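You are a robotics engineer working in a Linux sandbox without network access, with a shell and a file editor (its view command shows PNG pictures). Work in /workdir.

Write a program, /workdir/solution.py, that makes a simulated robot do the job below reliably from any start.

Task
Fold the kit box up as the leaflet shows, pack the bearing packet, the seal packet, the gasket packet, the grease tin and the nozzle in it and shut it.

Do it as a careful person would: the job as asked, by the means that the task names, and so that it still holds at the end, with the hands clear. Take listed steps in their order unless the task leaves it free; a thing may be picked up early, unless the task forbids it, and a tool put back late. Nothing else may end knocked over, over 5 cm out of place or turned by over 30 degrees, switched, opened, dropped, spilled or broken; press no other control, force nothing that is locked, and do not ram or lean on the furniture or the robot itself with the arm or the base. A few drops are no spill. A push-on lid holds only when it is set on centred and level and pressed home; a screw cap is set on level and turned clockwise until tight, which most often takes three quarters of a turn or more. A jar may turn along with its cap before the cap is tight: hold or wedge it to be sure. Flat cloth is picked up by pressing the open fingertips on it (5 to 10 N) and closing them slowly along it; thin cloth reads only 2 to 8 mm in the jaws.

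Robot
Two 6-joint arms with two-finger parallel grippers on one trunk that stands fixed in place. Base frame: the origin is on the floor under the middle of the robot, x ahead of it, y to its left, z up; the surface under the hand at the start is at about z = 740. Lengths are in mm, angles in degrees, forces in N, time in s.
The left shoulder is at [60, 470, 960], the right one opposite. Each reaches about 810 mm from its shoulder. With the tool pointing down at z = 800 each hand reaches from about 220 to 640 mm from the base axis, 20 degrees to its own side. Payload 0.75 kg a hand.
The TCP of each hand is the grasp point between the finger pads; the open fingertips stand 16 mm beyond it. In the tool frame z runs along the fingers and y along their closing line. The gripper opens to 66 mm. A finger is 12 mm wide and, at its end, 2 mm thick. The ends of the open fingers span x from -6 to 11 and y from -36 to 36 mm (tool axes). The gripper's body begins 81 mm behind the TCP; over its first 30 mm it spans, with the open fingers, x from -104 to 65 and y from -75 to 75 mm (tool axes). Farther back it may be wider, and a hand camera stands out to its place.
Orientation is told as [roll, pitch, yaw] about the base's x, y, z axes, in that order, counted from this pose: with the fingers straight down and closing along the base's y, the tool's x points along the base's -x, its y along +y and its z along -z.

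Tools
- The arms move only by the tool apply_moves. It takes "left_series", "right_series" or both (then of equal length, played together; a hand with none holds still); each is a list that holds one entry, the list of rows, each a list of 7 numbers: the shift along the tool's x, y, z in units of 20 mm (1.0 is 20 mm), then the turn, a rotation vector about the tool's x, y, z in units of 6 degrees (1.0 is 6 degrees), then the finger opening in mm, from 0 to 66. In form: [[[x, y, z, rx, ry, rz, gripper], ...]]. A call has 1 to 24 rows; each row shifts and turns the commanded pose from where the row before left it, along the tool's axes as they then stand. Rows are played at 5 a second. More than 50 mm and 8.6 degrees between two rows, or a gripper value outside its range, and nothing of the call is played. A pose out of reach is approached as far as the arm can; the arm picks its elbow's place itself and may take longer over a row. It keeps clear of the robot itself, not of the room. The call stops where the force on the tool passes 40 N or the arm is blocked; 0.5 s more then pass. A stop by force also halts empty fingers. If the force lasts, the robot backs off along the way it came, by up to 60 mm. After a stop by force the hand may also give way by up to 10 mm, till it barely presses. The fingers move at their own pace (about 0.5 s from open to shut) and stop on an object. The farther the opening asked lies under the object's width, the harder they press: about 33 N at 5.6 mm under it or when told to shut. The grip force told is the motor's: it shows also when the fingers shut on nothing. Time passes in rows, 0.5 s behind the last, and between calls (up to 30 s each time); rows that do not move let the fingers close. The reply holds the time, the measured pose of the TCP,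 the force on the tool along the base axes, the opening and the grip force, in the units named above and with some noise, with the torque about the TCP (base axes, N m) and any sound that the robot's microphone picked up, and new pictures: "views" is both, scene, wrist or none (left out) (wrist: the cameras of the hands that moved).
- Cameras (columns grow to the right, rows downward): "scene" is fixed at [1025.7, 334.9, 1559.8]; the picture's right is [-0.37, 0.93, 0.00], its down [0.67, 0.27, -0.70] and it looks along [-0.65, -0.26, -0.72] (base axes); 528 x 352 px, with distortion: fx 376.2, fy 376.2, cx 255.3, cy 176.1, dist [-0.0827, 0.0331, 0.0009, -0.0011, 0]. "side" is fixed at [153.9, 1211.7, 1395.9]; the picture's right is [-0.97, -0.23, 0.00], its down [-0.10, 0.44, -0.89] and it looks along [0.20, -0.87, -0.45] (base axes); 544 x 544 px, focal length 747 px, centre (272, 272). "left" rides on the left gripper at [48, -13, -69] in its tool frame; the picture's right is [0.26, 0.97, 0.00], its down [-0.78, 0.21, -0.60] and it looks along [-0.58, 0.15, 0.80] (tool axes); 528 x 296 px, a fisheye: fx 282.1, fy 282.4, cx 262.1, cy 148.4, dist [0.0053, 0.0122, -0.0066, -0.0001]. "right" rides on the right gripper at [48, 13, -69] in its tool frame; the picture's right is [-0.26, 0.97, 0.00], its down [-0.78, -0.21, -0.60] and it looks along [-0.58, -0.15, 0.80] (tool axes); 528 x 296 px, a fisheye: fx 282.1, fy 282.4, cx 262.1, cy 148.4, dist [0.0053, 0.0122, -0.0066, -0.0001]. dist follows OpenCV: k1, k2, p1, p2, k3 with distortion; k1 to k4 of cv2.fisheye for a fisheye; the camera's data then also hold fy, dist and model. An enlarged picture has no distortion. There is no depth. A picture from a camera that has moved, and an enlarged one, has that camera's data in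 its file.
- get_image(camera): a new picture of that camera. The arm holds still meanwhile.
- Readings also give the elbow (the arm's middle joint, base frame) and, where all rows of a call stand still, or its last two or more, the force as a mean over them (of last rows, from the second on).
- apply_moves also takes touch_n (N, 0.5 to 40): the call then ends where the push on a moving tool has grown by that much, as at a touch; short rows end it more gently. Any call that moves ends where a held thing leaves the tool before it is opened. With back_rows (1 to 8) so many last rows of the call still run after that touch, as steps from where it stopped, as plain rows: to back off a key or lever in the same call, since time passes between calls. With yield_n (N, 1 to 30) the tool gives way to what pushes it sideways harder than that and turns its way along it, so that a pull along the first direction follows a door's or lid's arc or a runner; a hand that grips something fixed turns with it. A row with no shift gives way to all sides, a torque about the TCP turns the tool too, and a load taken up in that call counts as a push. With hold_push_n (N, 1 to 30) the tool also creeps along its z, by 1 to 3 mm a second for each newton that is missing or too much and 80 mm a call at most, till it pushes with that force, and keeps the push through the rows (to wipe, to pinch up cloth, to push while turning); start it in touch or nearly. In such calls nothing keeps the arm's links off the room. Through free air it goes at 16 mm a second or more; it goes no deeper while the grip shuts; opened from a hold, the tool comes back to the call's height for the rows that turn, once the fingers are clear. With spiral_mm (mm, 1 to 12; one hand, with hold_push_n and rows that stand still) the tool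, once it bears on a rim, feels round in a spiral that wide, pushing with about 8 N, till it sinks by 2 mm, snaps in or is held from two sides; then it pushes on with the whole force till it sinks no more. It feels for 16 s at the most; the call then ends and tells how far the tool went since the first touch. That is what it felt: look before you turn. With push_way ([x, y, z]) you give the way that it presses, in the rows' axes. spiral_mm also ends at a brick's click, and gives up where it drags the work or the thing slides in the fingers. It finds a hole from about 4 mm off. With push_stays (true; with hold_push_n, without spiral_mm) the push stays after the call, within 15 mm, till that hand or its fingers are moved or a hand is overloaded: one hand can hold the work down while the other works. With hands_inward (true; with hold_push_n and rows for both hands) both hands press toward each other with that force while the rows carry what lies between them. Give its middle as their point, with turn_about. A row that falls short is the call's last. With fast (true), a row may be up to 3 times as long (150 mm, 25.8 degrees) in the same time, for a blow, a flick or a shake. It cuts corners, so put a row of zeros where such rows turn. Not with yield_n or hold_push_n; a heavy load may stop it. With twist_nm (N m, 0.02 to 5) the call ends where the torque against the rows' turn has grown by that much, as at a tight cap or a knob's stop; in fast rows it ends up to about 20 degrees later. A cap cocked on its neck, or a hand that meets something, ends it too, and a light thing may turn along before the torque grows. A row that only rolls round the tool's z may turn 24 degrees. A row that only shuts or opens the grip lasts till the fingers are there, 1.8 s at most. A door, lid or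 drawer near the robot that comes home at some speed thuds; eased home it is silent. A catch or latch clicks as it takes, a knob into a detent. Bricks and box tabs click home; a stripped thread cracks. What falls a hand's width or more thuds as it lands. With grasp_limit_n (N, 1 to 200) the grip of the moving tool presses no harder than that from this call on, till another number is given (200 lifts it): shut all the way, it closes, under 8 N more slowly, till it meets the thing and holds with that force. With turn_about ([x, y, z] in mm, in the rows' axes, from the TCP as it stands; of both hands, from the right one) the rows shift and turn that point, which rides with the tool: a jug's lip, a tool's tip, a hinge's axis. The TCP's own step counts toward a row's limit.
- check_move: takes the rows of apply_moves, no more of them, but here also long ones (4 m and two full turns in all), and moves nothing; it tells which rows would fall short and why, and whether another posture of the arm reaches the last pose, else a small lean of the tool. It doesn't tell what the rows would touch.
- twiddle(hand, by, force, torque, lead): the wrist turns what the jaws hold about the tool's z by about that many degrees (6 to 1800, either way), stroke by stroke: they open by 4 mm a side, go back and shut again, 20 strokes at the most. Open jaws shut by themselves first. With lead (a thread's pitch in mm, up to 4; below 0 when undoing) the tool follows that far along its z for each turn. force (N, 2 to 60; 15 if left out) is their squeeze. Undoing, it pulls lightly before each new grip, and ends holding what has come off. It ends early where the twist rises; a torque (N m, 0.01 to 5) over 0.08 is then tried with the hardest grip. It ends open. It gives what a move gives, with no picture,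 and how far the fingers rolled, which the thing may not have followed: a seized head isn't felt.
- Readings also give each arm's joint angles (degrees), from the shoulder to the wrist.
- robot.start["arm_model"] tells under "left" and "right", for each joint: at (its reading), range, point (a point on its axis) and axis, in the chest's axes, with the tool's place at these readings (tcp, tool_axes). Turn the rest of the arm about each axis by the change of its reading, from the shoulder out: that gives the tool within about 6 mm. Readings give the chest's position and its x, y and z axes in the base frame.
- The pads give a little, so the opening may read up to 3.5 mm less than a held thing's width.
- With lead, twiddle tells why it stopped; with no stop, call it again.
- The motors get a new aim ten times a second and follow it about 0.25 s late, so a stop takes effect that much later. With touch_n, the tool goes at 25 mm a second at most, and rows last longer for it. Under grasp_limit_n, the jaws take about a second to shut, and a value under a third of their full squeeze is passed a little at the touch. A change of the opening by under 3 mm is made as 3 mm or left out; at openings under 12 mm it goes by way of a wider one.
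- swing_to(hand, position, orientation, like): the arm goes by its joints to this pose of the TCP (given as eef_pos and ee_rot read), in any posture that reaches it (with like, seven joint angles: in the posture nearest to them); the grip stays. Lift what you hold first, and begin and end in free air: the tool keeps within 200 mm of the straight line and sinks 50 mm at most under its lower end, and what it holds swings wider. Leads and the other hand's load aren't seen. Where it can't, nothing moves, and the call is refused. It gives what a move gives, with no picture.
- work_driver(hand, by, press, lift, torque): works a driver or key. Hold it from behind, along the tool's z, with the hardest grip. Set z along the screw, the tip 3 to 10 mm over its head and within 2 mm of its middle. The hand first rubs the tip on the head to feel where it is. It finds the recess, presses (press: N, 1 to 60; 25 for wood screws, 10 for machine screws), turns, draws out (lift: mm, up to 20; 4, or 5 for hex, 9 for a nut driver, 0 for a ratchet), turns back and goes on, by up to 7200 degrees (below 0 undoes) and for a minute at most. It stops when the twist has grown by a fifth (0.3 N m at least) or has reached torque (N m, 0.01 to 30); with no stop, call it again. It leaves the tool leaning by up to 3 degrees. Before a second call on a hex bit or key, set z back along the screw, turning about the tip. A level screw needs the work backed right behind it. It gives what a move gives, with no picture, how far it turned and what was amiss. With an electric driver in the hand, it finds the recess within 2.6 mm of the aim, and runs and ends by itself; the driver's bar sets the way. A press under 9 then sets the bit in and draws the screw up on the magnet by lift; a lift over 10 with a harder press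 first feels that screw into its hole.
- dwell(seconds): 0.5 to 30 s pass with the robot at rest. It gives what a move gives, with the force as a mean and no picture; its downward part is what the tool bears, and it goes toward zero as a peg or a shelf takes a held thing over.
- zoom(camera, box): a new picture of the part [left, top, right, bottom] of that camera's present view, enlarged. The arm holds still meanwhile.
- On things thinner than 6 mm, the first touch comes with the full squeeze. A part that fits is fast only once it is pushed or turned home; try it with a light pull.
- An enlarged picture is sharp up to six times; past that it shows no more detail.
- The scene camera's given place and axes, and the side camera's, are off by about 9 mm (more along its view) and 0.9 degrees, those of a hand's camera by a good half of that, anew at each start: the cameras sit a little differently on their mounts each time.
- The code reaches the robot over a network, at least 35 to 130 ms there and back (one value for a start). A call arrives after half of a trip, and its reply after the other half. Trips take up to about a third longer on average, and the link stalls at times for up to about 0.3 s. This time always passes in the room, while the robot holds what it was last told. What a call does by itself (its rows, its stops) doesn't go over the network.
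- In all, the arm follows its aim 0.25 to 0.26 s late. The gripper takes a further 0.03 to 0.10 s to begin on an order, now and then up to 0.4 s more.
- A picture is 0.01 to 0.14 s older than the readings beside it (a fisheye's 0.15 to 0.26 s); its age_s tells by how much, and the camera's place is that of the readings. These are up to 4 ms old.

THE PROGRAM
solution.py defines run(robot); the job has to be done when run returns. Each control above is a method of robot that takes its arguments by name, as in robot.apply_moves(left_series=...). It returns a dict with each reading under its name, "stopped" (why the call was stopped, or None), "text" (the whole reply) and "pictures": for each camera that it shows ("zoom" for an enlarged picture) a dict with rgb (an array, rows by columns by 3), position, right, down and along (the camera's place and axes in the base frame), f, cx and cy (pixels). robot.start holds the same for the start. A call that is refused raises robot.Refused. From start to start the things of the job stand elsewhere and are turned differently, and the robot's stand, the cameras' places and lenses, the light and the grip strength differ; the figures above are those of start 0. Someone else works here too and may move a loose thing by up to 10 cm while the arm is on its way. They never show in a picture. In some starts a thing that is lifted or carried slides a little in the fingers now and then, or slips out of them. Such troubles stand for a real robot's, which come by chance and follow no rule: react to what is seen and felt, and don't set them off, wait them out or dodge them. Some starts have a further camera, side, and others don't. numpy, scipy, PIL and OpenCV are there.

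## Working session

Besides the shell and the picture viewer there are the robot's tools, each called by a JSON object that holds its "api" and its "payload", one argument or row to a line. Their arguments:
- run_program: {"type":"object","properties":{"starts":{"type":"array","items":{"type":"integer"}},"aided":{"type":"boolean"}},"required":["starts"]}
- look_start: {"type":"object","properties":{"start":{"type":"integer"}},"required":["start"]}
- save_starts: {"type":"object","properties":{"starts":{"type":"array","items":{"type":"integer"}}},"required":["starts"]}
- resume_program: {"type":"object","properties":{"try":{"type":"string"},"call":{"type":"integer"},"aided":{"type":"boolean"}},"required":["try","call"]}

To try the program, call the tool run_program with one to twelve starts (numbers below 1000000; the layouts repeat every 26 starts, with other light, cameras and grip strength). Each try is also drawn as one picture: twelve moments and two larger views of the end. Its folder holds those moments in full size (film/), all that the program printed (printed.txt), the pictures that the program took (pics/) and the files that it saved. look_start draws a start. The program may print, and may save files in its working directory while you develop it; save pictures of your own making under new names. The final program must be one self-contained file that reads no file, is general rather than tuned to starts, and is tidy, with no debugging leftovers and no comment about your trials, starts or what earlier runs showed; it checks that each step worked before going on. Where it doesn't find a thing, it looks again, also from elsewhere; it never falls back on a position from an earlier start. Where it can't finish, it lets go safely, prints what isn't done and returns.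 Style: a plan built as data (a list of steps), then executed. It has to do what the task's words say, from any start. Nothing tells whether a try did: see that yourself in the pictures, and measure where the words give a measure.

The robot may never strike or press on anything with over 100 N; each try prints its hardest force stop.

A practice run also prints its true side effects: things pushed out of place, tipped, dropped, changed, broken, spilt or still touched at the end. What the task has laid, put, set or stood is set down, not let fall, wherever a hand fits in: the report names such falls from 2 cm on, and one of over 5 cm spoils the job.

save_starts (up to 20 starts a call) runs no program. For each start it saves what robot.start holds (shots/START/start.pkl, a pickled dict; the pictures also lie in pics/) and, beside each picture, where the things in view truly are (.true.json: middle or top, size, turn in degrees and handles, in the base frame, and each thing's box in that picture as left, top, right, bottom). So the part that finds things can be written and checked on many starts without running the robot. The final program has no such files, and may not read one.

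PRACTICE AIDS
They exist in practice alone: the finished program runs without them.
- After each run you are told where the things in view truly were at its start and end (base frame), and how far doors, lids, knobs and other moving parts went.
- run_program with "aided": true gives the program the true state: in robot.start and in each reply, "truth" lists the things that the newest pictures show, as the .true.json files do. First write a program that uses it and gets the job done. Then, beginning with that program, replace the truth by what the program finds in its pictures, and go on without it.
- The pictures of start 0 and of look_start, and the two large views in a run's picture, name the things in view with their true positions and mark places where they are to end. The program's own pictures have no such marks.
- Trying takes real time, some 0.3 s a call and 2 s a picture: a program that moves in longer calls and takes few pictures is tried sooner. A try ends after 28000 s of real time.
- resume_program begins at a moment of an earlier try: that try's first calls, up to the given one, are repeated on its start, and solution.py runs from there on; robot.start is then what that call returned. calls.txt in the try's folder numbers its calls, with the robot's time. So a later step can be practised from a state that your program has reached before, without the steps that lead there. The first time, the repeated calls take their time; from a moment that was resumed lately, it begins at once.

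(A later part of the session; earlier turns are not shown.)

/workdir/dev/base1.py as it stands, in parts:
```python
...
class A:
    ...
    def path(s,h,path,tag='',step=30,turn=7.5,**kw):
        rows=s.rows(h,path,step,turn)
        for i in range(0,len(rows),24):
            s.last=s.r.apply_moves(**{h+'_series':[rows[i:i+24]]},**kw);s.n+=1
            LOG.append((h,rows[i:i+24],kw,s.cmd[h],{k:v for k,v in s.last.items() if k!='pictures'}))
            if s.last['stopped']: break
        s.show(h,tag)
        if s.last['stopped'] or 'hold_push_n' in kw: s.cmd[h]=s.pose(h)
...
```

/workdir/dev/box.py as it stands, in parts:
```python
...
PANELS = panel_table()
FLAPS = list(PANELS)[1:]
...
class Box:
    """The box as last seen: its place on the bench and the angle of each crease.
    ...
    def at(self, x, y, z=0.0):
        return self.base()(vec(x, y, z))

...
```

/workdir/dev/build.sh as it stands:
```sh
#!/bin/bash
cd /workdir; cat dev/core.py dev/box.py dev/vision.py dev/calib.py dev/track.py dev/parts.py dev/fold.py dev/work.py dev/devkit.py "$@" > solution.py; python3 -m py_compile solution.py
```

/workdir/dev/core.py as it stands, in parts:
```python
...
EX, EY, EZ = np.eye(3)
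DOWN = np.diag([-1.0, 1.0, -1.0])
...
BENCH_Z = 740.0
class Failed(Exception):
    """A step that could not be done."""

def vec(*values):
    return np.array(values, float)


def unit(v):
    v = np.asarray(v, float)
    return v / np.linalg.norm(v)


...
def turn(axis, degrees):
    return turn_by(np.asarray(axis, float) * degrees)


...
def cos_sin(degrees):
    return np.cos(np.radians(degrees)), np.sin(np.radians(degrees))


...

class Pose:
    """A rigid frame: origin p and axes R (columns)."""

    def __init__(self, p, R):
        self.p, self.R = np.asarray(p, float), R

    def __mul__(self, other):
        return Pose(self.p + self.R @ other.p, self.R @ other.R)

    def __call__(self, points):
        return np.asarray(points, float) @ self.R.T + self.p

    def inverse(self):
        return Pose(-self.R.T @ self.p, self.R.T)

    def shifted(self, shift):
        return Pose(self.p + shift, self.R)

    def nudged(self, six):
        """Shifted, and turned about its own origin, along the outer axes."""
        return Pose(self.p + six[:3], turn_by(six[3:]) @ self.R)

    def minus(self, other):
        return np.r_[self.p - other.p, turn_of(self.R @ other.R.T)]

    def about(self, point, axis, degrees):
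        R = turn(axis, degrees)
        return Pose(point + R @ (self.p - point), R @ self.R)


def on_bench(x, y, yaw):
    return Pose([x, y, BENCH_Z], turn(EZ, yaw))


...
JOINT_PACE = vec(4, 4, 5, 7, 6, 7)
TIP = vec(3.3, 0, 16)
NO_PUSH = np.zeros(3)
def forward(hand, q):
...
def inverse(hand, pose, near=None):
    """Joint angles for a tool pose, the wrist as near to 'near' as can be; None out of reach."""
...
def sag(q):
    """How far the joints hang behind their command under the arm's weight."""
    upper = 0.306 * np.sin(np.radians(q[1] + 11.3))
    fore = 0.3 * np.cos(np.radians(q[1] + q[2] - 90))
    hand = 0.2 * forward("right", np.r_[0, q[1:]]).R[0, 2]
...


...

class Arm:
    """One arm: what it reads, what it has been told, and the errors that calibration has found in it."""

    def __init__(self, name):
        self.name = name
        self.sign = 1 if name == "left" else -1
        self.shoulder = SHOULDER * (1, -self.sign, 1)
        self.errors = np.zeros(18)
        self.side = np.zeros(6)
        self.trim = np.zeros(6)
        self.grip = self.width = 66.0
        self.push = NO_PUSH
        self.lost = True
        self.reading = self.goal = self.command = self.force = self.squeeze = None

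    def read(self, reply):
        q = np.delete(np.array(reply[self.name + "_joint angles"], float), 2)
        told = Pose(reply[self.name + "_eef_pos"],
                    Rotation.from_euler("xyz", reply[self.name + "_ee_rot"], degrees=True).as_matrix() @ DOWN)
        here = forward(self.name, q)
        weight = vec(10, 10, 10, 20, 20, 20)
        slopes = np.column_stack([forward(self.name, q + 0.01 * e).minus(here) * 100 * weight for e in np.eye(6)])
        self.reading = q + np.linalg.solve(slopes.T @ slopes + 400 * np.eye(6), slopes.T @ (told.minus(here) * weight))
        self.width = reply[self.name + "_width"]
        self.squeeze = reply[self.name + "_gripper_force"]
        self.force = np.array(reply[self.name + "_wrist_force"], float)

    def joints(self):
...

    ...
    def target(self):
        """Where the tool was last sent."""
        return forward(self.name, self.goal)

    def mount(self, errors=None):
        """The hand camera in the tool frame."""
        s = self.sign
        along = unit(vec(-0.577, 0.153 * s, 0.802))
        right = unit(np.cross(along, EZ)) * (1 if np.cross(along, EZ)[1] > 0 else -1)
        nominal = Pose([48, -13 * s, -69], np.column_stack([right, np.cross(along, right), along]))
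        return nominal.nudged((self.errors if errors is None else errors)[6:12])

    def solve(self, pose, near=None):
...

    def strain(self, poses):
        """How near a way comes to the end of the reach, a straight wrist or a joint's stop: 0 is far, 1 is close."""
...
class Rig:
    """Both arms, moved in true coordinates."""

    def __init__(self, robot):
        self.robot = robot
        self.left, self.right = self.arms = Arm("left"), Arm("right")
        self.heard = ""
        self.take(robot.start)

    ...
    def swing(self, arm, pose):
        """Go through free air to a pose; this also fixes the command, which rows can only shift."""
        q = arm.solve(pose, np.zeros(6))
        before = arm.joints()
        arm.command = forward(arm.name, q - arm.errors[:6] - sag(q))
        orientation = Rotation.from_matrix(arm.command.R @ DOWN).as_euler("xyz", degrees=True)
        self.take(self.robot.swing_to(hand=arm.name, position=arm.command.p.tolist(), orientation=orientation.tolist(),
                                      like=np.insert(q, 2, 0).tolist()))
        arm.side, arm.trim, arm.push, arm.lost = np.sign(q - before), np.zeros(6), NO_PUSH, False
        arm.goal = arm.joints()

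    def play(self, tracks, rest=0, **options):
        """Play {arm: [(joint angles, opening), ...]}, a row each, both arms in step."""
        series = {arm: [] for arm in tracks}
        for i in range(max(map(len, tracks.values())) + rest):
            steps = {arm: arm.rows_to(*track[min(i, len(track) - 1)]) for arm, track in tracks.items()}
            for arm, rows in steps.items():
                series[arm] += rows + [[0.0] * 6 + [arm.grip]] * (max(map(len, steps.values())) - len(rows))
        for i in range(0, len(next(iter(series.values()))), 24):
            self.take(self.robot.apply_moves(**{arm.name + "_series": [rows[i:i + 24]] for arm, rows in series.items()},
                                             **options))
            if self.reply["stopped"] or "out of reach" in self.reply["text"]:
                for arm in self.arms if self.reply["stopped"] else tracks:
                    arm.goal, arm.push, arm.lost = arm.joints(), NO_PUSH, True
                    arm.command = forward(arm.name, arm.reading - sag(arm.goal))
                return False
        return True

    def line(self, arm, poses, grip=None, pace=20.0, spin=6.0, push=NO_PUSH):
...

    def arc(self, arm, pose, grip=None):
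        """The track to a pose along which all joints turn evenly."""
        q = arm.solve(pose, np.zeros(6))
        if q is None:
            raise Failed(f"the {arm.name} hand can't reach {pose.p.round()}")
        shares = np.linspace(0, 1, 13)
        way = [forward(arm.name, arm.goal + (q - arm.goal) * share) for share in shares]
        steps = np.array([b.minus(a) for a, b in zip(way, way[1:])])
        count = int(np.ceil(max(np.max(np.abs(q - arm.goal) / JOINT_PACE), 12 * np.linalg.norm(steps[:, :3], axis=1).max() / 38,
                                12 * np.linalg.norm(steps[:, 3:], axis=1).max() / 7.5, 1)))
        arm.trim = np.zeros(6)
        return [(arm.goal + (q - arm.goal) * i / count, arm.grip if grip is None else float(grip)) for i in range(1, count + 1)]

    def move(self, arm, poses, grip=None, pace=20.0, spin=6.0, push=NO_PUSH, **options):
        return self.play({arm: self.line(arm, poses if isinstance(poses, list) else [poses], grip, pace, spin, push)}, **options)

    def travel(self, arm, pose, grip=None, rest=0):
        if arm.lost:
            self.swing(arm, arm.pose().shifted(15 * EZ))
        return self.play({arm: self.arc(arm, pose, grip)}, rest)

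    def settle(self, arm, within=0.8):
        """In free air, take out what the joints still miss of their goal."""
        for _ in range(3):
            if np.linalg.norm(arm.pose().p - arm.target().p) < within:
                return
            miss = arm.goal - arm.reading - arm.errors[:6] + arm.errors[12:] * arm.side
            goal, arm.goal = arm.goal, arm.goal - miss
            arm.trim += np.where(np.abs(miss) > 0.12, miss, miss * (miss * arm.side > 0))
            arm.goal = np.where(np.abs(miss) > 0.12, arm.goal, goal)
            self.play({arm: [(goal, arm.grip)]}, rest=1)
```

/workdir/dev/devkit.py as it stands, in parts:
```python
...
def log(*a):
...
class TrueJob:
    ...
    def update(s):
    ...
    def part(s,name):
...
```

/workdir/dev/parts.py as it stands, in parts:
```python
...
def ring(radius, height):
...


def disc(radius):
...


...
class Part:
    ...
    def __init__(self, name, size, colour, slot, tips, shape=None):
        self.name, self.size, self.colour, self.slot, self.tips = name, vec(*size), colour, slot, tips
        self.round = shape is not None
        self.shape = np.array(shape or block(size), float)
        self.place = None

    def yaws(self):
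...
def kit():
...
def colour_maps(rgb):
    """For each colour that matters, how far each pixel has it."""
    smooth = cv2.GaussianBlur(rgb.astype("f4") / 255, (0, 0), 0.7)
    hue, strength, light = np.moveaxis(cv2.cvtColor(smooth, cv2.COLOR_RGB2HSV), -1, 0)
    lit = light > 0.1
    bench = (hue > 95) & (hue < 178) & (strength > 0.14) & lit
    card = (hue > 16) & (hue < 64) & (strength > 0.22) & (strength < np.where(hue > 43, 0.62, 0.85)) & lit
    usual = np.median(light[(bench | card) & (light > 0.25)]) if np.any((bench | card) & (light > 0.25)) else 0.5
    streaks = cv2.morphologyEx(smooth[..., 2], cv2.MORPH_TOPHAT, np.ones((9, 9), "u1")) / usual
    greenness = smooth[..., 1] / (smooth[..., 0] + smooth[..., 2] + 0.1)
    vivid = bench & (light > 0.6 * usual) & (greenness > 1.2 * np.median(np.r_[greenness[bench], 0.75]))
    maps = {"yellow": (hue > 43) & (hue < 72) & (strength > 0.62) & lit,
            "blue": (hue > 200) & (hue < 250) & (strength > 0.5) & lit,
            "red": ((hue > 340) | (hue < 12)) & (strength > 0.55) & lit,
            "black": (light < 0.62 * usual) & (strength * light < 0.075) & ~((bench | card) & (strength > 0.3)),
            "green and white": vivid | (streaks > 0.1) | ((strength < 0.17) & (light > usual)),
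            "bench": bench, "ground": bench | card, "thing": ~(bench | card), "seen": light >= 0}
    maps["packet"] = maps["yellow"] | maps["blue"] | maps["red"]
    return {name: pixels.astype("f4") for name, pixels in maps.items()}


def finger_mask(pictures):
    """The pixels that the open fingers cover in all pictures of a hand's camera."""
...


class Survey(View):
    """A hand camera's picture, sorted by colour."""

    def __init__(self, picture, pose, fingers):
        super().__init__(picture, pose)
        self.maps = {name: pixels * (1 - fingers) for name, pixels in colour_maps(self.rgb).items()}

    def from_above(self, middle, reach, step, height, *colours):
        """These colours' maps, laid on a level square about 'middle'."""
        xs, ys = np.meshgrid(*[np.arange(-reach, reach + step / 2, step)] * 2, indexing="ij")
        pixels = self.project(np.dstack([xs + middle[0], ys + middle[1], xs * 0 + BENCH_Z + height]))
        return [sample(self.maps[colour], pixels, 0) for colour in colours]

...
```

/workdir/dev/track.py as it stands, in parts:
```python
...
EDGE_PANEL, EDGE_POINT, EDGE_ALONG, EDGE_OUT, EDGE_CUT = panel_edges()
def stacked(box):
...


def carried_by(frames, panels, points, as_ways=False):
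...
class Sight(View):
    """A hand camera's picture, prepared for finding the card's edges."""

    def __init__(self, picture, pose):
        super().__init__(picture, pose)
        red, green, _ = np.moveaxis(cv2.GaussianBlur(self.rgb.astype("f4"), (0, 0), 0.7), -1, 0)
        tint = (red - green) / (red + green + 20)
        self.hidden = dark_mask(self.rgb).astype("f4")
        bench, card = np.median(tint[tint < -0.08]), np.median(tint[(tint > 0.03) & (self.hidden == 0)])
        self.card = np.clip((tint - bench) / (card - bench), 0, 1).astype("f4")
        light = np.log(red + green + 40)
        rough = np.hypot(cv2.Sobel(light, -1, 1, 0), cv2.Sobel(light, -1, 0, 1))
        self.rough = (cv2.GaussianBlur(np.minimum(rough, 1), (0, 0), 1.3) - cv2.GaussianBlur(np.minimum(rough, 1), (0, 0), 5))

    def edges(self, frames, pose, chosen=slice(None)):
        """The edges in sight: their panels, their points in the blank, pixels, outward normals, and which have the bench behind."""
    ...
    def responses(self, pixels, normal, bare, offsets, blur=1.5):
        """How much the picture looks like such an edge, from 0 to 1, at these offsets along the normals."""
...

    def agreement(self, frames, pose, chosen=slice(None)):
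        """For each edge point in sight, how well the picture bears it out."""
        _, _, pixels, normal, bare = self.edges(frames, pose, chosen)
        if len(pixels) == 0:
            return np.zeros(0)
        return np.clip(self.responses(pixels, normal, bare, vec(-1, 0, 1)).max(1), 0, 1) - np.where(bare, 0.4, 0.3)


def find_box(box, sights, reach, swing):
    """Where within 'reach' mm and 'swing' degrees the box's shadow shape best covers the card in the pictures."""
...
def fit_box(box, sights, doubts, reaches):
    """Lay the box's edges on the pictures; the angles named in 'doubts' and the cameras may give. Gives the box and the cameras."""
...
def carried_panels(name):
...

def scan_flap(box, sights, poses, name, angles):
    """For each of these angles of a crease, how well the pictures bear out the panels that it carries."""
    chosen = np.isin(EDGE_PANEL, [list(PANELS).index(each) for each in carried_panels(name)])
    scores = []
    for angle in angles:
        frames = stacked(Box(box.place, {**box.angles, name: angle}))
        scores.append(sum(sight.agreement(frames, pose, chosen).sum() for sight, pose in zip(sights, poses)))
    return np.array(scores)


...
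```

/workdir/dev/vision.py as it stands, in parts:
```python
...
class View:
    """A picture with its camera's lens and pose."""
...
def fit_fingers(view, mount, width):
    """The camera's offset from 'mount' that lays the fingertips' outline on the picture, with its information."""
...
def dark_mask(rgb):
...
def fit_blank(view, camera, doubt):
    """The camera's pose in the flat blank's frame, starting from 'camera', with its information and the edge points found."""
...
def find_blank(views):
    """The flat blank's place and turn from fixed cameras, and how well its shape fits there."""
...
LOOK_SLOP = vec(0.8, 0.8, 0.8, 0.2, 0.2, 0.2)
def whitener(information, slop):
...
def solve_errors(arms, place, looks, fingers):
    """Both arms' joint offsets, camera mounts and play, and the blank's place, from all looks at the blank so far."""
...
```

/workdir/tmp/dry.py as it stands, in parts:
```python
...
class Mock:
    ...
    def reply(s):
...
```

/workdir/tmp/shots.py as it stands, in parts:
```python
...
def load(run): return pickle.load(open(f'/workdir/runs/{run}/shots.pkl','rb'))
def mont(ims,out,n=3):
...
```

```bash
cd /workdir
for r in 046 047; do echo "=== $r"; awk '/^def experiment/{f=1} f' runs/${r}_start0/solution.py; done; for r in 043 045 046 047 049; do echo == $r; grep -v -E 'snap|pic |caught|tried|rolled|folded' runs/${r}_start0/log.txt | tail -12 | cut -c1-200; done
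```

```text
=== 046
def experiment(rig):
    job=TrueJob(rig,'045_start0/ck_squeezed.pkl');F,A=job.fore,job.aft;box=job.box
    ax=tool_axes(-EZ,box.way(-1,0))
    P=lambda w,z,r=0:placed(box.at(0,82-w/2,z),ax,TIP).about(box.at(0,77,z),box.way(1,0),r)
    for G,push,z in((200,14,17),(200,24,16),(24,24,15),(16,24,14)):
        rig.move(F,P(9,z),0,rest=2,grasp_limit_n=G,push=-push*EZ);job.state(f'G{G} P{push} F{F.force}')
    rig.move(F,[P(9,13,r) for r in(5,-5,5,-5,5,0)],0,rest=2,grasp_limit_n=200,push=-24*EZ);job.state(f'wiggle F{F.force}')
    rig.move(F,P(12,13),13,rest=2);job.state('eased')
    rig.move(F,P(26,20),26,rest=2);job.state('open')
    job.save('x')
=== 047
def experiment(rig):
    job=TrueJob(rig,'045_start0/ck_squeezed.pkl');F,A=job.fore,job.aft;box=job.box
    ax=tool_axes(-EZ,box.way(-1,0))
    P=lambda w,z,r=0,x=0:placed(box.at(x,82-w/2,z),ax,TIP)
    rig.move(F,P(12,18),12,rest=1,push=-3*EZ);rig.move(F,P(12,18,x=62),12,pace=6,rest=2,push=box.way(1,0,-3));rig.move(F,F.target(),0,rest=2,grasp_limit_n=14);job.state('slid')
    lift_off(rig,A)
    top=placed(box.at(-66,76,53),tool_axes(lean(box.way(1,0.35),28),box.way(0.35,-1)),TIP)
    rig.travel(A,top.shifted(box.way(-20,-40,50)),0);rig.move(A,top.shifted(8*EZ),pace=10);rig.settle(A);job.state('over');job.scene(y=50,half=130)
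    job.save('ready')
    for p in(4,12,20,27,33):
        rig.move(A,top,push=-p*EZ,pace=3,rest=2);job.state(f'P{p} F{A.force}')
        if 'click' in rig.heard: break
    rig.move(A,top.shifted(15*EZ),rest=1);job.state('off')
    rig.move(F,P(26,20,x=62),26,rest=2);job.state('open')
    job.save('x')
== 043
CHECKPOINT sides call 232
CHECKPOINT ears call 276
CHECKPOINT iw call 319
327 broken box[406, -10, 741] y0 t0 FW=41 IW=34 LFE=77 LS=82 RBE=77 RFE=79 RS=83 WT=2 | l [  4 127  55] e[ 4  5 -6] w1.9 g33.5 r [-6 17  5] e[-6  4  2] w0.0 g25.7
335 up box[406, -10, 741] y0 t0 FW=89 IW=26 LBE=76 LFE=89 RBE=77 RFE=89 | l [ 5 72 73] e[5 2 0] w2.2 g21.3 r [  -3 -108    3] e[-3  2  0] w0.0 g25.7
339 rest box[406, -10, 741] y0 t0 FW=43 IW=51 LBE=76 LFE=77 RBE=77 RFE=79 WT=2 | l [ -9 107  99] e[ 1 -2 -2] w43.8 g0.0 r [  -3 -108    3] e[-3  2  0] w0.0 g25.7
CHECKPOINT up call 340
344 (84, 6, 72, 66) box[406, -10, 741] y0 t0 FW=80 IW=80 LBE=76 LFE=87 RBE=77 RFE=87 WT=7 | l [ 0 87 65] e[ 0 -2 -2] w65.6 g0.1 r [  -3 -108    3] e[-3  2  0] w0.0 g25.8
347 (86, 12, 100, 66) box[406, -10, 741] y0 t0 FW=89 IW=91 LBE=76 LFE=99 RBE=77 RFE=93 WT=8 | l [ 1 77 51] e[ 1 -9  5] w65.9 g0.6 r [  -3 -108    3] e[-3  2  0] w0.0 g26.0
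350 (88, 25, 105, 36) box[406, -10, 741] y0 t0 FW=90 IW=114 LBE=76 LFE=90 RBE=77 RFE=90 WT=12 | l [ 0 69 36] e[ 0 -3 -1] w36.2 g0.8 r [  -3 -108    3] e[-3  2  0] w0.0 g25.4
353 (90, 55, 100, 24) box[406, -10, 741] y0 t0 FW=90 IW=119 LBE=76 LFE=90 RBE=77 RFE=90 WT=18 | l [ 1 68 32] e[ 1 -5  8] w26.2 g14.0 r [  -3 -108    3] e[-3  2  0] w0.0 g26.1
CHECKPOINT over call 355
== 045
357 w22 box[407, -10, 741] y-1 t0 FW=90 IW=124 LBE=76 LS=87 RBE=77 RFE=90 WT=37 | l [-1 74 25] e[1 2 3] w16.6 g10.9 r [  -2 -108    3] e[-3  2  0] w0.0 g26.0
359 w16 box[407, -10, 741] y-1 t0 FW=91 IW=122 LBE=76 LS=88 RBE=77 RFE=90 WT=54 | l [ 0 76 21] e[0 1 1] w10.6 g10.4 r [  -2 -108    3] e[-3  2  0] w0.0 g25.6
361 w11 box[407, -10, 741] y-1 t0 FW=91 IW=121 LBE=76 LS=88 RBE=77 RFE=90 WT=59 | l [ 0 77 18] e[ 0  0 -1] w8.3 g20.4 r [  -2 -108    3] e[-3  2  0] w0.0 g25.7
363 w9 box[407, -10, 741] y-1 t0 FW=91 IW=121 LBE=76 LS=88 RBE=77 RFE=90 WT=59 | l [ 0 77 18] e[ 0 -1  0] w8.0 g33.0 r [  -2 -108    3] e[-3  2  0] w0.0 g25.9
CHECKPOINT squeezed call 364
366 eased box[407, -10, 741] y-1 t0 FW=90 IW=119 LBE=76 LS=88 RBE=77 RFE=90 WT=52 | l [ 0 76 17] e[ 0 -1 -1] w13.4 g2.8 r [  -2 -108    3] e[-3  2  0] w0.0 g25.8
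368 open box[407, -10, 742] y-1 t0 FW=90 IW=115 LBE=76 LS=88 RBE=77 RFE=90 WT=47 | l [ 1 73 20] e[ 1 -1 -2] w18.2 g2.0 r [  -2 -108    3] e[-3  2  0] w0.0 g25.6
370 open box[407, -10, 744] y-1 t2 BW=2 FW=88 IW=106 LBE=76 LS=87 RBE=77 RFE=89 WT=44 | l [ 0 70 27] e[ 0  0 -3] w25.3 g1.9 r [  -2 -108    3] e[-3  2  0] w0.0 g25.3
== 046
366 G200 P14 F[-6.3  5.5 19.4] box[407, -10, 741] y-1 t0 FW=90 IW=120 LBE=76 LS=88 RBE=77 RFE=90 WT=60 | l [ 0 78 17] e[0 0 0] w8.0 g32.9 r [  -2 -108    3] e[-3  2  0] w0.0 g26.0
368 G200 P24 F[-4.9  4.3 31.5] box[407, -10, 741] y-1 t0 FW=90 IW=119 LBE=76 LS=88 RBE=77 RFE=90 WT=60 | l [-1 78 17] e[-1  0  1] w8.0 g33.1 r [  -2 -108    3] e[-3  2  0] w0.0 g25.6
370 G24 P24 F[ 0.2 -0.8 21.9] box[407, -10, 741] y-1 t0 FW=90 IW=119 LBE=76 LS=88 RBE=77 RFE=90 WT=60 | l [ 1 78 10] e[ 1  0 -5] w8.6 g18.5 r [  -2 -108    3] e[-3  2  0] w0.0 g26.0
372 G16 P24 F[-0.5 -0.1 19.3] box[407, -10, 741] y-1 t0 FW=90 IW=119 LBE=76 LS=88 RBE=77 RFE=90 WT=61 | l [ 1 78  6] e[ 1  0 -8] w8.6 g16.6 r [  -2 -108    3] e[-3  2  0] w0.0 g25.5
374 wiggle F[  9.  -12.3   8.2] box[407, -10, 741] y-1 t0 FW=90 IW=118 LBE=76 LS=88 RBE=77 RFE=90 WT=62 | l [ 1 77  4] e[ 1  0 -9] w8.0 g32.8 r [  -2 -108    3] e[-3  2  0] w0.0 g25.8
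376 eased box[407, -10, 743] y-1 t1 FW=90 IW=119 LBE=76 LS=88 RBE=77 RFE=90 WT=55 | l [-1 76  7] e[-1  0 -6] w13.1 g2.0 r [  -2 -108    3] e[-3  2  0] w0.0 g26.2
378 open box[407, -10, 745] y-1 t2 BW=2 FW=88 IW=108 LBE=76 LS=88 RBE=77 RFE=90 WT=48 | l [ 0 69 16] e[ 0  0 -4] w26.2 g1.9 r [  -2 -108    3] e[-3  2  0] w0.0 g25.4
CHECKPOINT x call 379
== 047
368 slid box[417, -12, 741] y-4 t0 FW=91 IW=121 LBE=76 LS=88 RBE=77 RFE=90 WT=58 | l [43 78 10] e[-5 -2 -8] w8.6 g16.8 r [  -3 -107    3] e[0 1 0] w0.0 g26.0
375 over box[426, -10, 742] y-3 t0 FW=90 IW=120 LBE=76 LS=88 RBE=77 RFE=90 RS=88 WT=60 | l [41 78 11] e[ 1  1 -7] w8.3 g16.5 r [-73  74  60] e[ 1 -1 -1] w0.0 g25.9
CHECKPOINT ready call 377
379 P4 F[-0.6 -3.7  9.4] box[427, -10, 742] y-2 t0 FW=90 IW=120 LBE=76 LFE=90 LS=88 RBE=77 RFE=90 RS=88 WT=60 | l [42 78 11] e[ 2  2 -7] w8.3 g16.4 r [-72  75  54] e[ 2 -1  1] w0.0 g26.0
381 P12 F[-0.6 -1.3 16.1] box[427, -10, 742] y-2 t0 FW=90 IW=119 LBE=76 LFE=90 LS=88 RBE=77 RFE=90 RS=88 WT=60 | l [43 78 11] e[ 2  2 -7] w8.3 g16.4 r [-72  75  54] e[ 2 -1  1] w0.0 g25.8
383 P20 F[-0.1  1.9 22. ] box[427, -10, 742] y-2 t0 FW=90 IW=119 LBE=76 LFE=90 LS=88 RBE=77 RFE=90 RS=88 WT=61 | l [42 78 11] e[ 2  2 -7] w8.3 g16.9 r [-72  74  54] e[ 2 -1  1] w0.0 g25.7
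385 P27 F[ 0.8  4.3 28.7] box[427, -10, 742] y-2 t0 FW=90 IW=118 LBE=76 LFE=90 LS=88 RBE=77 RFE=90 RS=88 WT=61 | l [43 78 11] e[ 2  2 -7] w8.3 g17.3 r [-72  74  54] e[ 2 -2  1] w0.0 g25.7
387 P33 F[ 0.5  0.4 29.1] box[427, -10, 742] y-2 t0 FW=90 IW=116 LBE=76 LFE=90 LS=88 RBE=77 RFE=90 RS=88 WT=64 | l [42 78 11] e[ 2  1 -7] w8.3 g16.9 r [-72  74  53] e[ 1 -2  0] w0.0 g25.4
389 off box[426, -12, 742] y-2 t0 FW=90 IW=114 LBE=76 LFE=90 LS=88 RBE=77 RFE=90 RS=88 WT=66 | l [42 78 11] e[ 0  0 -7] w8.3 g16.3 r [-71  77  68] e[ 2 -1  0] w0.0 g25.8
391 open box[445, -14, 744] y-3 t1 FW=88 IW=106 LBE=76 LFE=90 LS=88 RBE=77 RFE=90 RS=88 WT=50 | l [43 70 20] e[ 2 -1  0] w24.6 g1.9 r [-91  77  68] e[ 2 -1  0] w0.0 g25.6
CHECKPOINT x call 392
== 049
381 light box[428, -12, 743] y-2 t1 FW=90 IW=120 LBE=76 LS=88 RBE=77 RFE=90 RS=88 WT=56 | l [42 78 15] e[ 2  0 -3] w10.6 g4.6 r [-73  76  57] e[ 1 -1 -4] w0.0 g25.6
383 P8 F[-1.2 -0.2 14.9] box[428, -12, 745] y-2 t2 BW=-1 FW=90 IW=119 LBE=76 LS=88 RBE=77 RFE=90 RS=88 WT=58 | l [42 78 15] e[ 3  0 -3] w10.2 g3.2 r [-73  77  54] e[ 1 -1  3] w0.0 g25.5
385 P14 F[-1.5 -2.6 19.2] box[428, -12, 744] y-2 t1 FW=90 IW=119 LBE=76 LS=88 RBE=77 RFE=90 RS=88 WT=60 | l [42 78 14] e[ 3  1 -4] w8.6 g13.8 r [-73  77  54] e[ 1 -1  3] w0.0 g25.6
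387 P20 F[-2.9 -4.7 23.7] box[428, -12, 743] y-2 t1 FW=90 IW=119 LBE=76 LS=88 RBE=77 RFE=90 RS=88 WT=61 | l [42 78 14] e[ 3  1 -4] w8.6 g13.6 r [-73  76  54] e[ 1 -2  3] w0.0 g25.8
389 P26 F[-1.   2.2 28.9] box[428, -12, 743] y-2 t1 FW=90 IW=117 LBE=76 LS=88 RBE=77 RFE=90 RS=88 WT=63 | l [42 78 14] e[ 2  1 -4] w8.6 g13.6 r [-73  76  54] e[ 1 -2  3] w0.0 g25.3
391 P32 F[ 3.   7.4 32.8] box[428, -12, 743] y-2 t1 FW=90 IW=108 LBE=76 LS=88 RBE=77 RFE=90 RS=88 WT=72 | l [42 78 14] e[ 2  1 -4] w8.6 g14.3 r [-73  75  52] e[ 1 -3  1] w0.0 g25.4
393 sq box[428, -12, 743] y-2 t1 FW=90 IW=101 LBE=76 LS=89 RBE=77 RFE=90 RS=89 WT=79 | l [42 78 14] e[ 2  1 -4] w8.6 g14.5 r [-73  75  52] e[ 1 -3  1] w0.0 g25.6
   !! 394 heard: click, click
395 loose box[428, -12, 742] y-2 t0 FW=91 IW=94 LBE=76 LS=89 RBE=77 RFE=90 RS=89 WT=87 | l [42 77 14] e[ 3 -1 -4] w13.4 g0.0 r [-72  74  51] e[ 2 -3  0] w0.0 g25.7
397 off box[426, -15, 742] y-1 t0 FW=89 IW=93 LBE=76 LS=89 RBE=77 RFE=90 RS=89 WT=86 | l [45 79 14] e[ 3 -1 -4] w13.4 g0.0 r [-69  79  66] e[ 2 -3 -2] w0.0 g26.0
399 open box[426, -15, 742] y-1 t0 FW=89 IW=93 LBE=76 LS=89 RBE=77 RFE=90 RS=89 WT=86 | l [45 80 14] e[ 2  0 -4] w23.7 g0.2 r [-69  79  67] e[ 2 -3 -1] w0.0 g26.1
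CHECKPOINT x call 400
```

```bash
cd /workdir; python3 - <<'E'
import pickle,glob,collections,re
C=collections.Counter()
for f in glob.glob('runs/0[2-5]*/calls.pkl'):
    for n,kw,r in pickle.load(open(f,'rb')):
        if r.get('stopped'): C[re.sub(r'[\d.]+','#',str(r['stopped']))[:200]]+=1
        for l in r['text'].split('\n'):
            if not l.startswith(('left_','right_','chest','t:','left joints','right joints')): C['T:'+re.sub(r'-?[\d.]+','#',l)[:170]]+=1
for k,v in C.most_common(22): print(v,k)
for s in pickle.load(open('runs/057_start2/shots.pkl','rb'))[7:]:
    print(s[0],s[4][0].round(),[t['centre'] for t in s[6] if t['name']=='grease tin'])
E
grep -rh "found no way" runs/*/log.txt | head -3; for r in 034 035; do awk '/^def experiment/{f=1} f' runs/${r}_start0/solution.py; done
```

```text
1301 T:stops so far: #, the hardest at # N
790 T:taken
81 T:# times; it has an f, cx and cy of its own
7 T:left hand out of reach, approached as far as the arm can: row # (row #: the arm would meet the robot's body; short by # mm and # degrees)
5 stopped in row # (right hand): the force on the tool passed its limit at # N (the readings are from after the stop); the commanded pose is now the measured one
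5 T:stopped in row # (right hand): the force on the tool passed its limit at # N (the readings are from after the stop); the commanded pose is now the measured one
4 stopped in row # (right hand): the held thing left the tool; the commanded pose is now the measured one
4 T:stopped in row # (right hand): the held thing left the tool; the commanded pose is now the measured one
2 T:right hand out of reach, approached as far as the arm can: row # (row #: the arm would meet the other arm; short by # mm and # degrees)
2 T:left hand out of reach, approached as far as the arm can: row # (row #: the arm can't take that pose from this posture; short by # mm and # degrees)
2 T:left hand out of reach, approached as far as the arm can: row # (row #: joint # at its end (# is at the shoulder); short by # mm and # degrees)
1 stopped in row # (left hand): the force on the tool passed its limit at # N (the readings are from after the stop); the commanded pose is now the measured one
1 T:stopped in row # (left hand): the force on the tool passed its limit at # N (the readings are from after the stop); the commanded pose is now the measured one
1 stopped in row # (left hand): the force on the tool passed its limit at # N (the readings are from after the stop) (forearm on the other arm); the commanded pose is now the measured one
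1 T:the left forearm leant on something, up to # N
1 T:stopped in row # (left hand): the force on the tool passed its limit at # N (the readings are from after the stop) (forearm on the other arm); the commanded pose is now t
1 T:left hand out of reach, approached as far as the arm can: row # (row #: the arm would meet the other arm; short by # mm and # degrees)
1 T:heard: click, click
1 stopped in row # (left hand): the held thing left the tool; the commanded pose is now the measured one
1 T:stopped in row # (left hand): the held thing left the tool; the commanded pose is now the measured one
1 T:right hand out of reach, approached as far as the arm can: row # (row #: the arm would meet the robot's body; short by # mm and # degrees)
47 [ 213. -298.  985.] [[635.0, -231.0, 751.0]]
49 [ 433. -331.  984.] [[635.0, -231.0, 751.0]]
51 [ 259. -388.  987.] [[635.0, -231.0, 751.0]]
53 [ 300. -625.  983.] [[635.0, -231.0, 751.0]]
55 [ 614. -233.  825.] [[635.0, -231.0, 751.0]]
57 [ 312. -245.  825.] [[599.0, -325.0, 751.0]]
Refused: it found no way there; nothing moved
def experiment(rig):
    job=TrueJob(rig,'009_start0/ck_cal.pkl');F,A=job.fore,job.aft
    slide_blank(job,vec(400,20,0));job.state('after')
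    rig.travel(A,rest_pose(A))
    raise_flap(job,F,'near side',(0,1),50,138)
    job.save('near')
    lever_far_side(job);job.state('levered')
    rig.travel(A,rest_pose(A))
    raise_flap(job,F,'far side',(0,1),40,138,12)
    job.scene();job.save('sides')
def experiment(rig):
    job=TrueJob(rig,'034_start0/ck_near.pkl');F,A=job.fore,job.aft;job.home=vec(395,20,0)
    centre_box(job)
    lever_far_side(job);job.state('levered')
    rig.travel(A,rest_pose(A))
    raise_flap(job,F,'far side',(0,1),40,138,12)
    centre_box(job)
    job.save('sides')
    hold_down(rig,{A:prop_pose(A,job.box.at(0,-170,CARD))},22)
    for nm in('near front ear','far front ear'):
        turn_ear(job,F,nm);job.state('done')
    lift_off(rig,A);rig.travel(F,rest_pose(F))
    hold_down(rig,{F:prop_pose(F,job.box.at(0,150,CARD))},22)
    for nm in('near back ear','far back ear'):
        turn_ear(job,A,nm);job.state('done')
    lift_off(rig,F);rig.travel(A,rest_pose(A));rig.travel(F,rest_pose(F))
    job.scene();job.save('ears')
```

```bash
cd /workdir; mkdir -p old; cp -r dev old/dev1; cp tmp/lid.py tmp/over.py old/; python3 - <<'E'
s=open('dev/core.py').read()
s=s.replace('''def vec(*values):''','''class Stopped(Failed):
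    """A move that the robot broke off."""


def vec(*values):''',1)
s=s.replace('''class Pose:
''','''def leaning(toward, degrees):
    """The fingers' direction: down, but pointing by some degrees toward a level direction."""
    c, s = cos_sin(degrees)
    return s * unit(toward) - c * EZ


class Pose:
''',1)
s=s.replace('''class Arm:
''','''def clearance(pose, opening, points):
    """How far the hand stays from some points, and its body from the bench."""
    x, y, z = pose.inverse()(points).T
    up = TIP[2] - z
    fingers = np.max([-up, -1.6 - 0.36 * up - x, x - 8.2 - 0.2 * up, np.abs(y) - opening / 2 - 2 - 0.445 * up, up - 100], 0)
    body = np.max([z + 75, -230 - z, -104 - x, x - 68, np.abs(y) - 75], 0)
    corners = pose([(-104, 75, -81), (-104, -75, -81), (68, 75, -75), (68, -75, -75)])
    return min(fingers.min(), body.min(), corners[:, 2].min() - BENCH_Z)


class Arm:
''',1)
s=s.replace("self.reading = self.goal = self.command = self.force = self.squeeze = None","self.reading = self.goal = self.command = self.squeeze = self.fingers = None")
s=s.replace('''        self.force = np.array(reply[self.name + "_wrist_force"], float)
''','''        self.force = np.array(reply[self.name + "_wrist_force"], float)  # dev
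''')
s=s.replace('''    def mount(self''','''    def away(self, point):
        """The level direction from the shoulder to a point."""
        return unit(np.r_[point[:2] - self.shoulder[:2], 0])

    def mount(self''',1)
s=s.replace('''    def __init__(self, robot):
        self.robot = robot
''','''    def __init__(self, robot, obstacles):
        self.robot, self.obstacles = robot, obstacles
''')
s=s.replace('''        """Play {arm: [(joint angles, opening), ...]}, a row each, both arms in step."""''','''        """Play {arm: [(joint angles, opening, push), ...]}, a row each, both arms in step; False if a row fell short."""''')
s=s.replace('''                    arm.command = forward(arm.name, arm.reading - sag(arm.goal))
''','''                    arm.command = forward(arm.name, arm.reading - sag(arm.goal))
                if self.reply["stopped"]:
                    raise Stopped(self.reply["stopped"])
''')
a=s.index('    def arc(self');b=s.index('    def move(self')
s=s[:a]+'''    @staticmethod
    def arc(arm, start, end):
        """Joint angles from 'start' to 'end', a row each, all joints turning evenly."""
        way = [forward(arm.name, q) for q in np.linspace(start, end, 13)]
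        steps = 12 * np.array([b.minus(a) for a, b in zip(way, way[1:])])
        count = np.ceil(max(np.max(np.abs(end - start) / JOINT_PACE), np.linalg.norm(steps[:, :3], axis=1).max() / 38,
                            np.linalg.norm(steps[:, 3:], axis=1).max() / 7.5, 1))
        return list(np.linspace(start, end, int(count) + 1))

'''+s[b:]
a=s.index('    def travel(self');b=s.index('    def settle(self')
s=s[:a]+'''    def travel(self, arm, pose, grip=None, rest=0):
        """Go to a pose through free air, by way of higher places where something is between."""
        if arm.lost:
            try:
                self.swing(arm, arm.pose().shifted(15 * EZ))
            except (Failed, self.robot.Refused):
                pass
        grip, points, start = arm.grip if grip is None else float(grip), self.obstacles(), arm.target()
        end, best = arm.solve(pose, np.zeros(6)), (-np.inf, None)
        if end is None:
            raise Failed(f"the {arm.name} hand can't reach {pose.p.round()}")
        for level in min(start.p[2], pose.p[2]) + vec(0, 30, 60, 95, 130, 170):
            a, b = (arm.solve(each.shifted((level - each.p[2]) * EZ), q) if level > each.p[2] else q
                    for each, q in ((start, arm.goal), (pose, end)))
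            if a is not None and b is not None:
                across = self.arc(arm, a, b)
                room = min(min(clearance(each, max(grip, arm.grip), points), each(TIP)[2] - BENCH_Z - 10)
                           for each in (forward(arm.name, q) for q in across))
                if room > best[0]:
                    best = room, ((self.arc(arm, arm.goal, a)[1:] if a is not arm.goal else []) + across
                                  + (self.arc(arm, b, end) if b is not end else []))
                if room > 15:
                    break
        if best[0] < 8: log("   tight travel", arm.name, round(best[0]), start.p, pose.p)  # dev
        arm.trim = np.zeros(6)
        return self.play({arm: [(q, grip, NO_PUSH) for q in best[1][1 if best[1][0] is arm.goal else 0:]]}, rest)

'''+s[b:]
s=s.replace("best[1][1 if best[1][0] is arm.goal else 0:]","best[1]")
s=s.replace('''        q = arm.solve(pose, np.zeros(6))
        before = arm.joints()
''','''        q, before = arm.solve(pose, np.zeros(6)), arm.joints()
        if q is None:
            raise Failed(f"the {arm.name} hand can't reach {pose.p.round()}")
''')
s=s.replace('''    def settle(self''','''    def picture(self, arm):
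        """A picture of a hand's camera, and where that camera truly is."""
        picture = self.robot.get_image(camera=arm.name)["pictures"][arm.name]
        keep_shot(self, arm, picture)  # dev
        return picture, arm.pose() * arm.mount()

    def settle(self''')
open('dev/core.py','w').write(s)

s=open('dev/track.py').read()
s=s.replace('''    def __init__(self, picture, pose):
        super().__init__(picture, pose)
        red, green, _ = np.moveaxis(cv2.GaussianBlur(self.rgb.astype("f4"), (0, 0), 0.7), -1, 0)
        tint = (red - green) / (red + green + 20)
        self.hidden = dark_mask(self.rgb).astype("f4")
        bench, card = np.median(tint[tint < -0.08]), np.median(tint[(tint > 0.03) & (self.hidden == 0)])
        self.card = np.clip((tint - bench) / (card - bench), 0, 1).astype("f4")
''','''    def __init__(self, picture, pose, fingers):
        super().__init__(picture, pose)
        red, green, blue = np.moveaxis(cv2.GaussianBlur(self.rgb.astype("f4"), (0, 0), 0.7), -1, 0)
        tint, maps = (2 * red - green - blue) / (2 * red + green + blue + 40), colour_maps(self.rgb)
        self.hidden = np.maximum(fingers, cv2.dilate(cv2.morphologyEx(maps["black"], cv2.MORPH_OPEN, disc(5)), disc(3)))
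        bench, card = (np.median(np.r_[tint[(maps[name] > 0) & (self.hidden == 0)], usual]) for name, usual in (("bench", -0.2), ("card", 0.2)))
        self.card = np.clip((tint - bench) / (card - bench), 0, 1).astype("f4")
''')
s=s.replace('''    def agreement(self, frames, pose, chosen=slice(None)):
        """For each edge point in sight, how well the picture bears it out."""
        _, _, pixels, normal, bare = self.edges(frames, pose, chosen)
        if len(pixels) == 0:
            return np.zeros(0)
        return np.clip(self.responses(pixels, normal, bare, vec(-1, 0, 1)).max(1), 0, 1) - np.where(bare, 0.4, 0.3)
''','''    def agreement(self, frames, pose, chosen, slack):
        """For each edge point in sight, how well the picture bears it out within 'slack' pixels."""
        _, _, pixels, normal, bare = self.edges(frames, pose, chosen)
        if len(pixels) == 0:
            return np.zeros(0)
        return np.clip(self.responses(pixels, normal, bare, np.arange(-slack, slack + 1.0)).max(1), 0, 1) - np.where(bare, 0.4, 0.35)
''')
a=s.index('def scan_flap')
s=s[:a]+'''def agreement(box, sights, poses, names, slack=1):
    """How well the pictures bear out each edge point of these panels."""
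    chosen, frames = np.isin(EDGE_PANEL, [list(PANELS).index(name) for name in names]), stacked(box)
    return np.concatenate([sight.agreement(frames, pose, chosen, slack) for sight, pose in zip(sights, poses)])


def scan_creases(box, sights, poses, names, gain=0.0):
    """Set one crease, or two that follow each other, to the angles that the pictures bear out best, if that gains enough."""
    if len(names) == 1:
        tries, slack = np.arange(-24 if "ear" in names[0] else -2, 125, 2.0)[:, None], 1
    else:
        tries, slack = np.array(np.meshgrid(*[box.angles[name] + np.arange(-32, 33, 4.0) for name in names])).reshape(2, -1).T, 2
    scores = [agreement(Box(box.place, {**box.angles, **dict(zip(names, angles))}), sights, poses, carried_panels(names[0]), slack).sum()
              for angles in tries]
    if max(scores) > agreement(box, sights, poses, carried_panels(names[0]), slack).sum() + gain:
        box.angles.update(zip(names, tries[np.argmax(scores)]))


def track_box(box, sights, worked, reach, swing):
    """The box in new pictures, after the groups of creases in 'worked' were handled, and the share of its edges that is found."""
    box, handled = find_box(box, sights, reach, swing), sum(worked, ())
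    box, poses = fit_box(box, sights, {}, (10, 6, 3))
    for names in worked:
        scan_creases(box, sights, poses, names)
    for name in FLAPS:
        found = agreement(box, sights, poses, [name])
        if len(found) > 15 and np.mean(found > 0) < 0.45 and name not in handled:
            scan_creases(box, sights, poses, (name,), 12)
    box, poses = fit_box(box, sights, {name: 5 for name in handled}, (6, 3))
    for names in worked:
        scan_creases(box, sights, poses, names, 2)
    box, poses = fit_box(box, sights, {name: 6 if name in handled else 1.5 if box.angles[name] > 4 else 0.3 for name in FLAPS}, (4, 3, 2))
    box.poses = poses  # dev
    return box, np.mean(agreement(box, sights, poses, PANELS) > 0)
'''
open('dev/track.py','w').write(s)

s=open('dev/parts.py').read()
s=s.replace('''"bench": bench, "ground"''','''"bench": bench, "card": card, "ground"''')
open('dev/parts.py','w').write(s)
E
cat > dev/calib.py <<'E'


def rest_pose(arm):
    return Pose([290, 400 * arm.sign, 960], DOWN)


def look_pose(arm, point, distance, heading, slant, roll=0.0):
    """A tool pose whose camera sees 'point' above the fingertips from 'distance' away, tipped outward as far as the reach asks."""
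    R, mount = turn(EZ, heading * arm.sign) @ turn(EY, slant) @ turn(EX, roll * arm.sign) @ DOWN, arm.mount()
    upright = Pose(point - R @ (mount.p + distance * mount.R @ unit(vec(0, -0.1, 1))), R)
    poses = [upright.about(point, np.cross(arm.away(point), EZ), tilt) for tilt in (0, 5, -5, 10, -10, 15, -15, 20, 25, 30, 35, 40)]
    return min(poses, key=lambda pose: max(arm.strain([pose]), 0.85) + (pose.p[0] < 215 and pose.p[2] < 905 and abs(pose.p[1]) < 330))


CALIBRATION_LOOKS = [(0, 0, 300, 0), (-55, -10, 260, 12), (-110, -5, 240, -10), (-150, -25, 230, 15), (-60, -25, 215, -20),
                     (20, -15, 230, 10)]


def find_blank_first(job):
    """Look for the flat blank with the fixed cameras, and with the hands' too if those don't show it well."""
    rig = job.rig
    for arm in rig.arms:
        rig.swing(arm, rest_pose(arm))
    views = [View(rig.robot.get_image(camera=name)["pictures"][name]) for name in ("scene", "side") if name in rig.robot.start["pictures"]]
    place, score = find_blank(views)
    if score < 0.45:
        for arm in rig.arms:
            rig.travel(arm, look_pose(arm, vec(420, 40 * arm.sign, BENCH_Z), 420, -60, -5), 66, rest=1)
            views.append(View(*rig.picture(arm)))
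            rig.travel(arm, rest_pose(arm))
        place, score = find_blank(views)
    log("blank", place, score)  # dev
    if score < 0.15:
        raise Failed("the blank isn't to be seen")
    job.adopt(Box(place))


def calibrate(job):
    """Look at the flat blank from all sides with both hands, which tells the arms' errors and the blank's place."""
    rig, place, looks, fingers = job.rig, job.box.place, [], []
    for arm in rig.arms:
        pictures = []
        for k, (heading, slant, distance, roll) in enumerate(CALIBRATION_LOOKS):
            blank = on_bench(*place)
            point = max((blank(vec(x, y, 0)) for x in (-1, 1) for y in (20, -130)), key=lambda p: p[1] * arm.sign)
            rig.travel(arm, look_pose(arm, np.maximum(point, (340, -999, 0)), distance, heading, slant, roll), 66, rest=1)
            view = View(rig.picture(arm)[0])
            pictures.append(view.rgb)
            if k == 0:
                offset, information, share = fit_fingers(view, arm.mount(np.zeros(18)), arm.width)
                log("fingers", offset, share)  # dev
                if share > 0.6:
                    fingers.append((arm, offset, whitener(information, vec(0.3, 0.3, 0.3, 0.1, 0.1, 0.1))))
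                    arm.errors[6:12] = offset
            doubt = vec(15, 15, 15, 4, 4, 4) / (1 + k)**0.5
            camera, information, count, share = fit_blank(view, blank.inverse() * arm.pose() * arm.mount(), doubt)
            if count > 60 and share > 0.5:
                looks.append((arm, arm.reading, arm.side, camera, whitener(information, LOOK_SLOP)))
                place, misses = solve_errors(rig.arms, place, looks, fingers)
            else: log("look lost", k, count, share)  # dev
        arm.fingers = finger_mask(pictures)
        rig.travel(arm, rest_pose(arm))
        if sum(look[0] is arm for look in looks) < 3:
            raise Failed(f"the {arm.name} camera doesn't make out the blank")
        log(arm.name, place, arm.errors[:12].round(1).tolist(), misses.std().round(2))  # dev
    job.adopt(Box(place))
E
cat > dev/job.py <<'E'


# ---------------------------------------------------------------- the job's state

HOME_X = 400.0
HOVER = 75.0


class Job:
    """The robot, and what it knows of the box and the parts.

    The fore arm is the one on the front wall's side, the aft arm the one on the lid's."""

    def __init__(self, robot):
        self.rig = Rig(robot, self.obstacles)
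        self.parts = kit()
        self.surveys = []
        self.box = self.home = self.fore = self.aft = None

    def adopt(self, box):
        self.box, self.home = box, vec(HOME_X, 0, 90 - 90 * box.flip)
        self.fore, self.aft = self.rig.arms[::box.flip]

    def obstacles(self, but=None):
        """Points on the box's edges and on the parts."""
        points = [np.zeros((1, 3))] + [on_bench(*part.place)(part.outside) for part in self.parts.values()
                                       if part.place is not None and part is not but]
        return np.vstack(points + ([carried_by(stacked(self.box), EDGE_PANEL, EDGE_POINT)] if self.box else []))

    def make_way(self, arm):
        """Take the other hand to its rest, unless it is holding something down."""
        other = self.fore if arm is self.aft else self.aft
        if not np.any(other.push) and np.linalg.norm(other.pose().p - rest_pose(other).p) > 30:
            self.rig.travel(other, rest_pose(other))

    def look(self, arm, *worked, y=None):
        """Look at the box from two sides. Each of 'worked' names a crease that was handled, or two that follow each other."""
        self.make_way(arm)
        worked = tuple((names,) if isinstance(names, str) else names for names in worked)
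        y = (50 if arm is self.fore else -180) if y is None else y
        distance = 310 + max(self.obstacles()[:, 2].max() - BENCH_Z - 70, 0)
        sights, best = [], (None, 0.0)
        for views, reach, swing in ((((10, -5), (-45, -135)), 55, 9), (((-10, -70),), 130, 30)):
            poses = [look_pose(arm, self.box.at(x, y), distance + reach - 55, heading, -20) for x, heading in views]
            for pose in sorted(poses, key=lambda pose: np.linalg.norm(pose.minus(arm.target())[3:])):
                self.rig.travel(arm, pose, 66, rest=1)
                sights.append(Sight(*self.rig.picture(arm), arm.fingers))
            best = max(best, track_box(self.box, sights, worked, reach, swing), key=lambda found: found[1])
            if best[1] > 0.72:
                break
        log_look(self, best, sights, worked)  # dev
        if best[1] < 0.55:
            raise Failed("the box can't be made out")
        self.box.place, self.box.angles = best[0].place, best[0].angles
E
python3 - <<'E'
s=open('/workdir/dev/parts.py').read()
s=s.replace('''        self.place = None
''','''        self.outside = np.array(sum((ring(size[0] / 2, z) for z in (2, size[2])), []) if self.round else
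                                [(a + b) / 2 for a in self.shape for b in self.shape])
        self.place = None
''')
open('/workdir/dev/parts.py','w').write(s)
E
cat > tmp/t4.py <<'E'
import sys;sys.path.insert(0,'tmp')
from shots import *
ims=[]
for st in (1,2,5,10,11,15,17,24):
    L=load(f'057_start{st}');acc=0
    fing={h:S.finger_mask([s[2]['rgb'] for s in L if s[1]==h]) for h in('left','right')}
    M=[S.Survey(p,S.Pose(*c),fing[h]).from_above(S.vec(480,0),700,4,0,'bench')[0] for n,h,p,c,t,w,tr in L if c[0][2]>1000]
    m=np.max(M,0)[80:270];im=np.dstack([m*100,m*255,m*100]).astype('u1')
    for y in(-600,-500,-400,0,400,500,600): im[:,(y+700)//4]=(255,0,0)
    for x in(200,300,400,600): im[(x+220)//4-80]=(255,0,0)
    ims.append(im)
mont(ims,'tmp/m.png',4)
E
python3 tmp/t4.py
```

```text
(no output)
```

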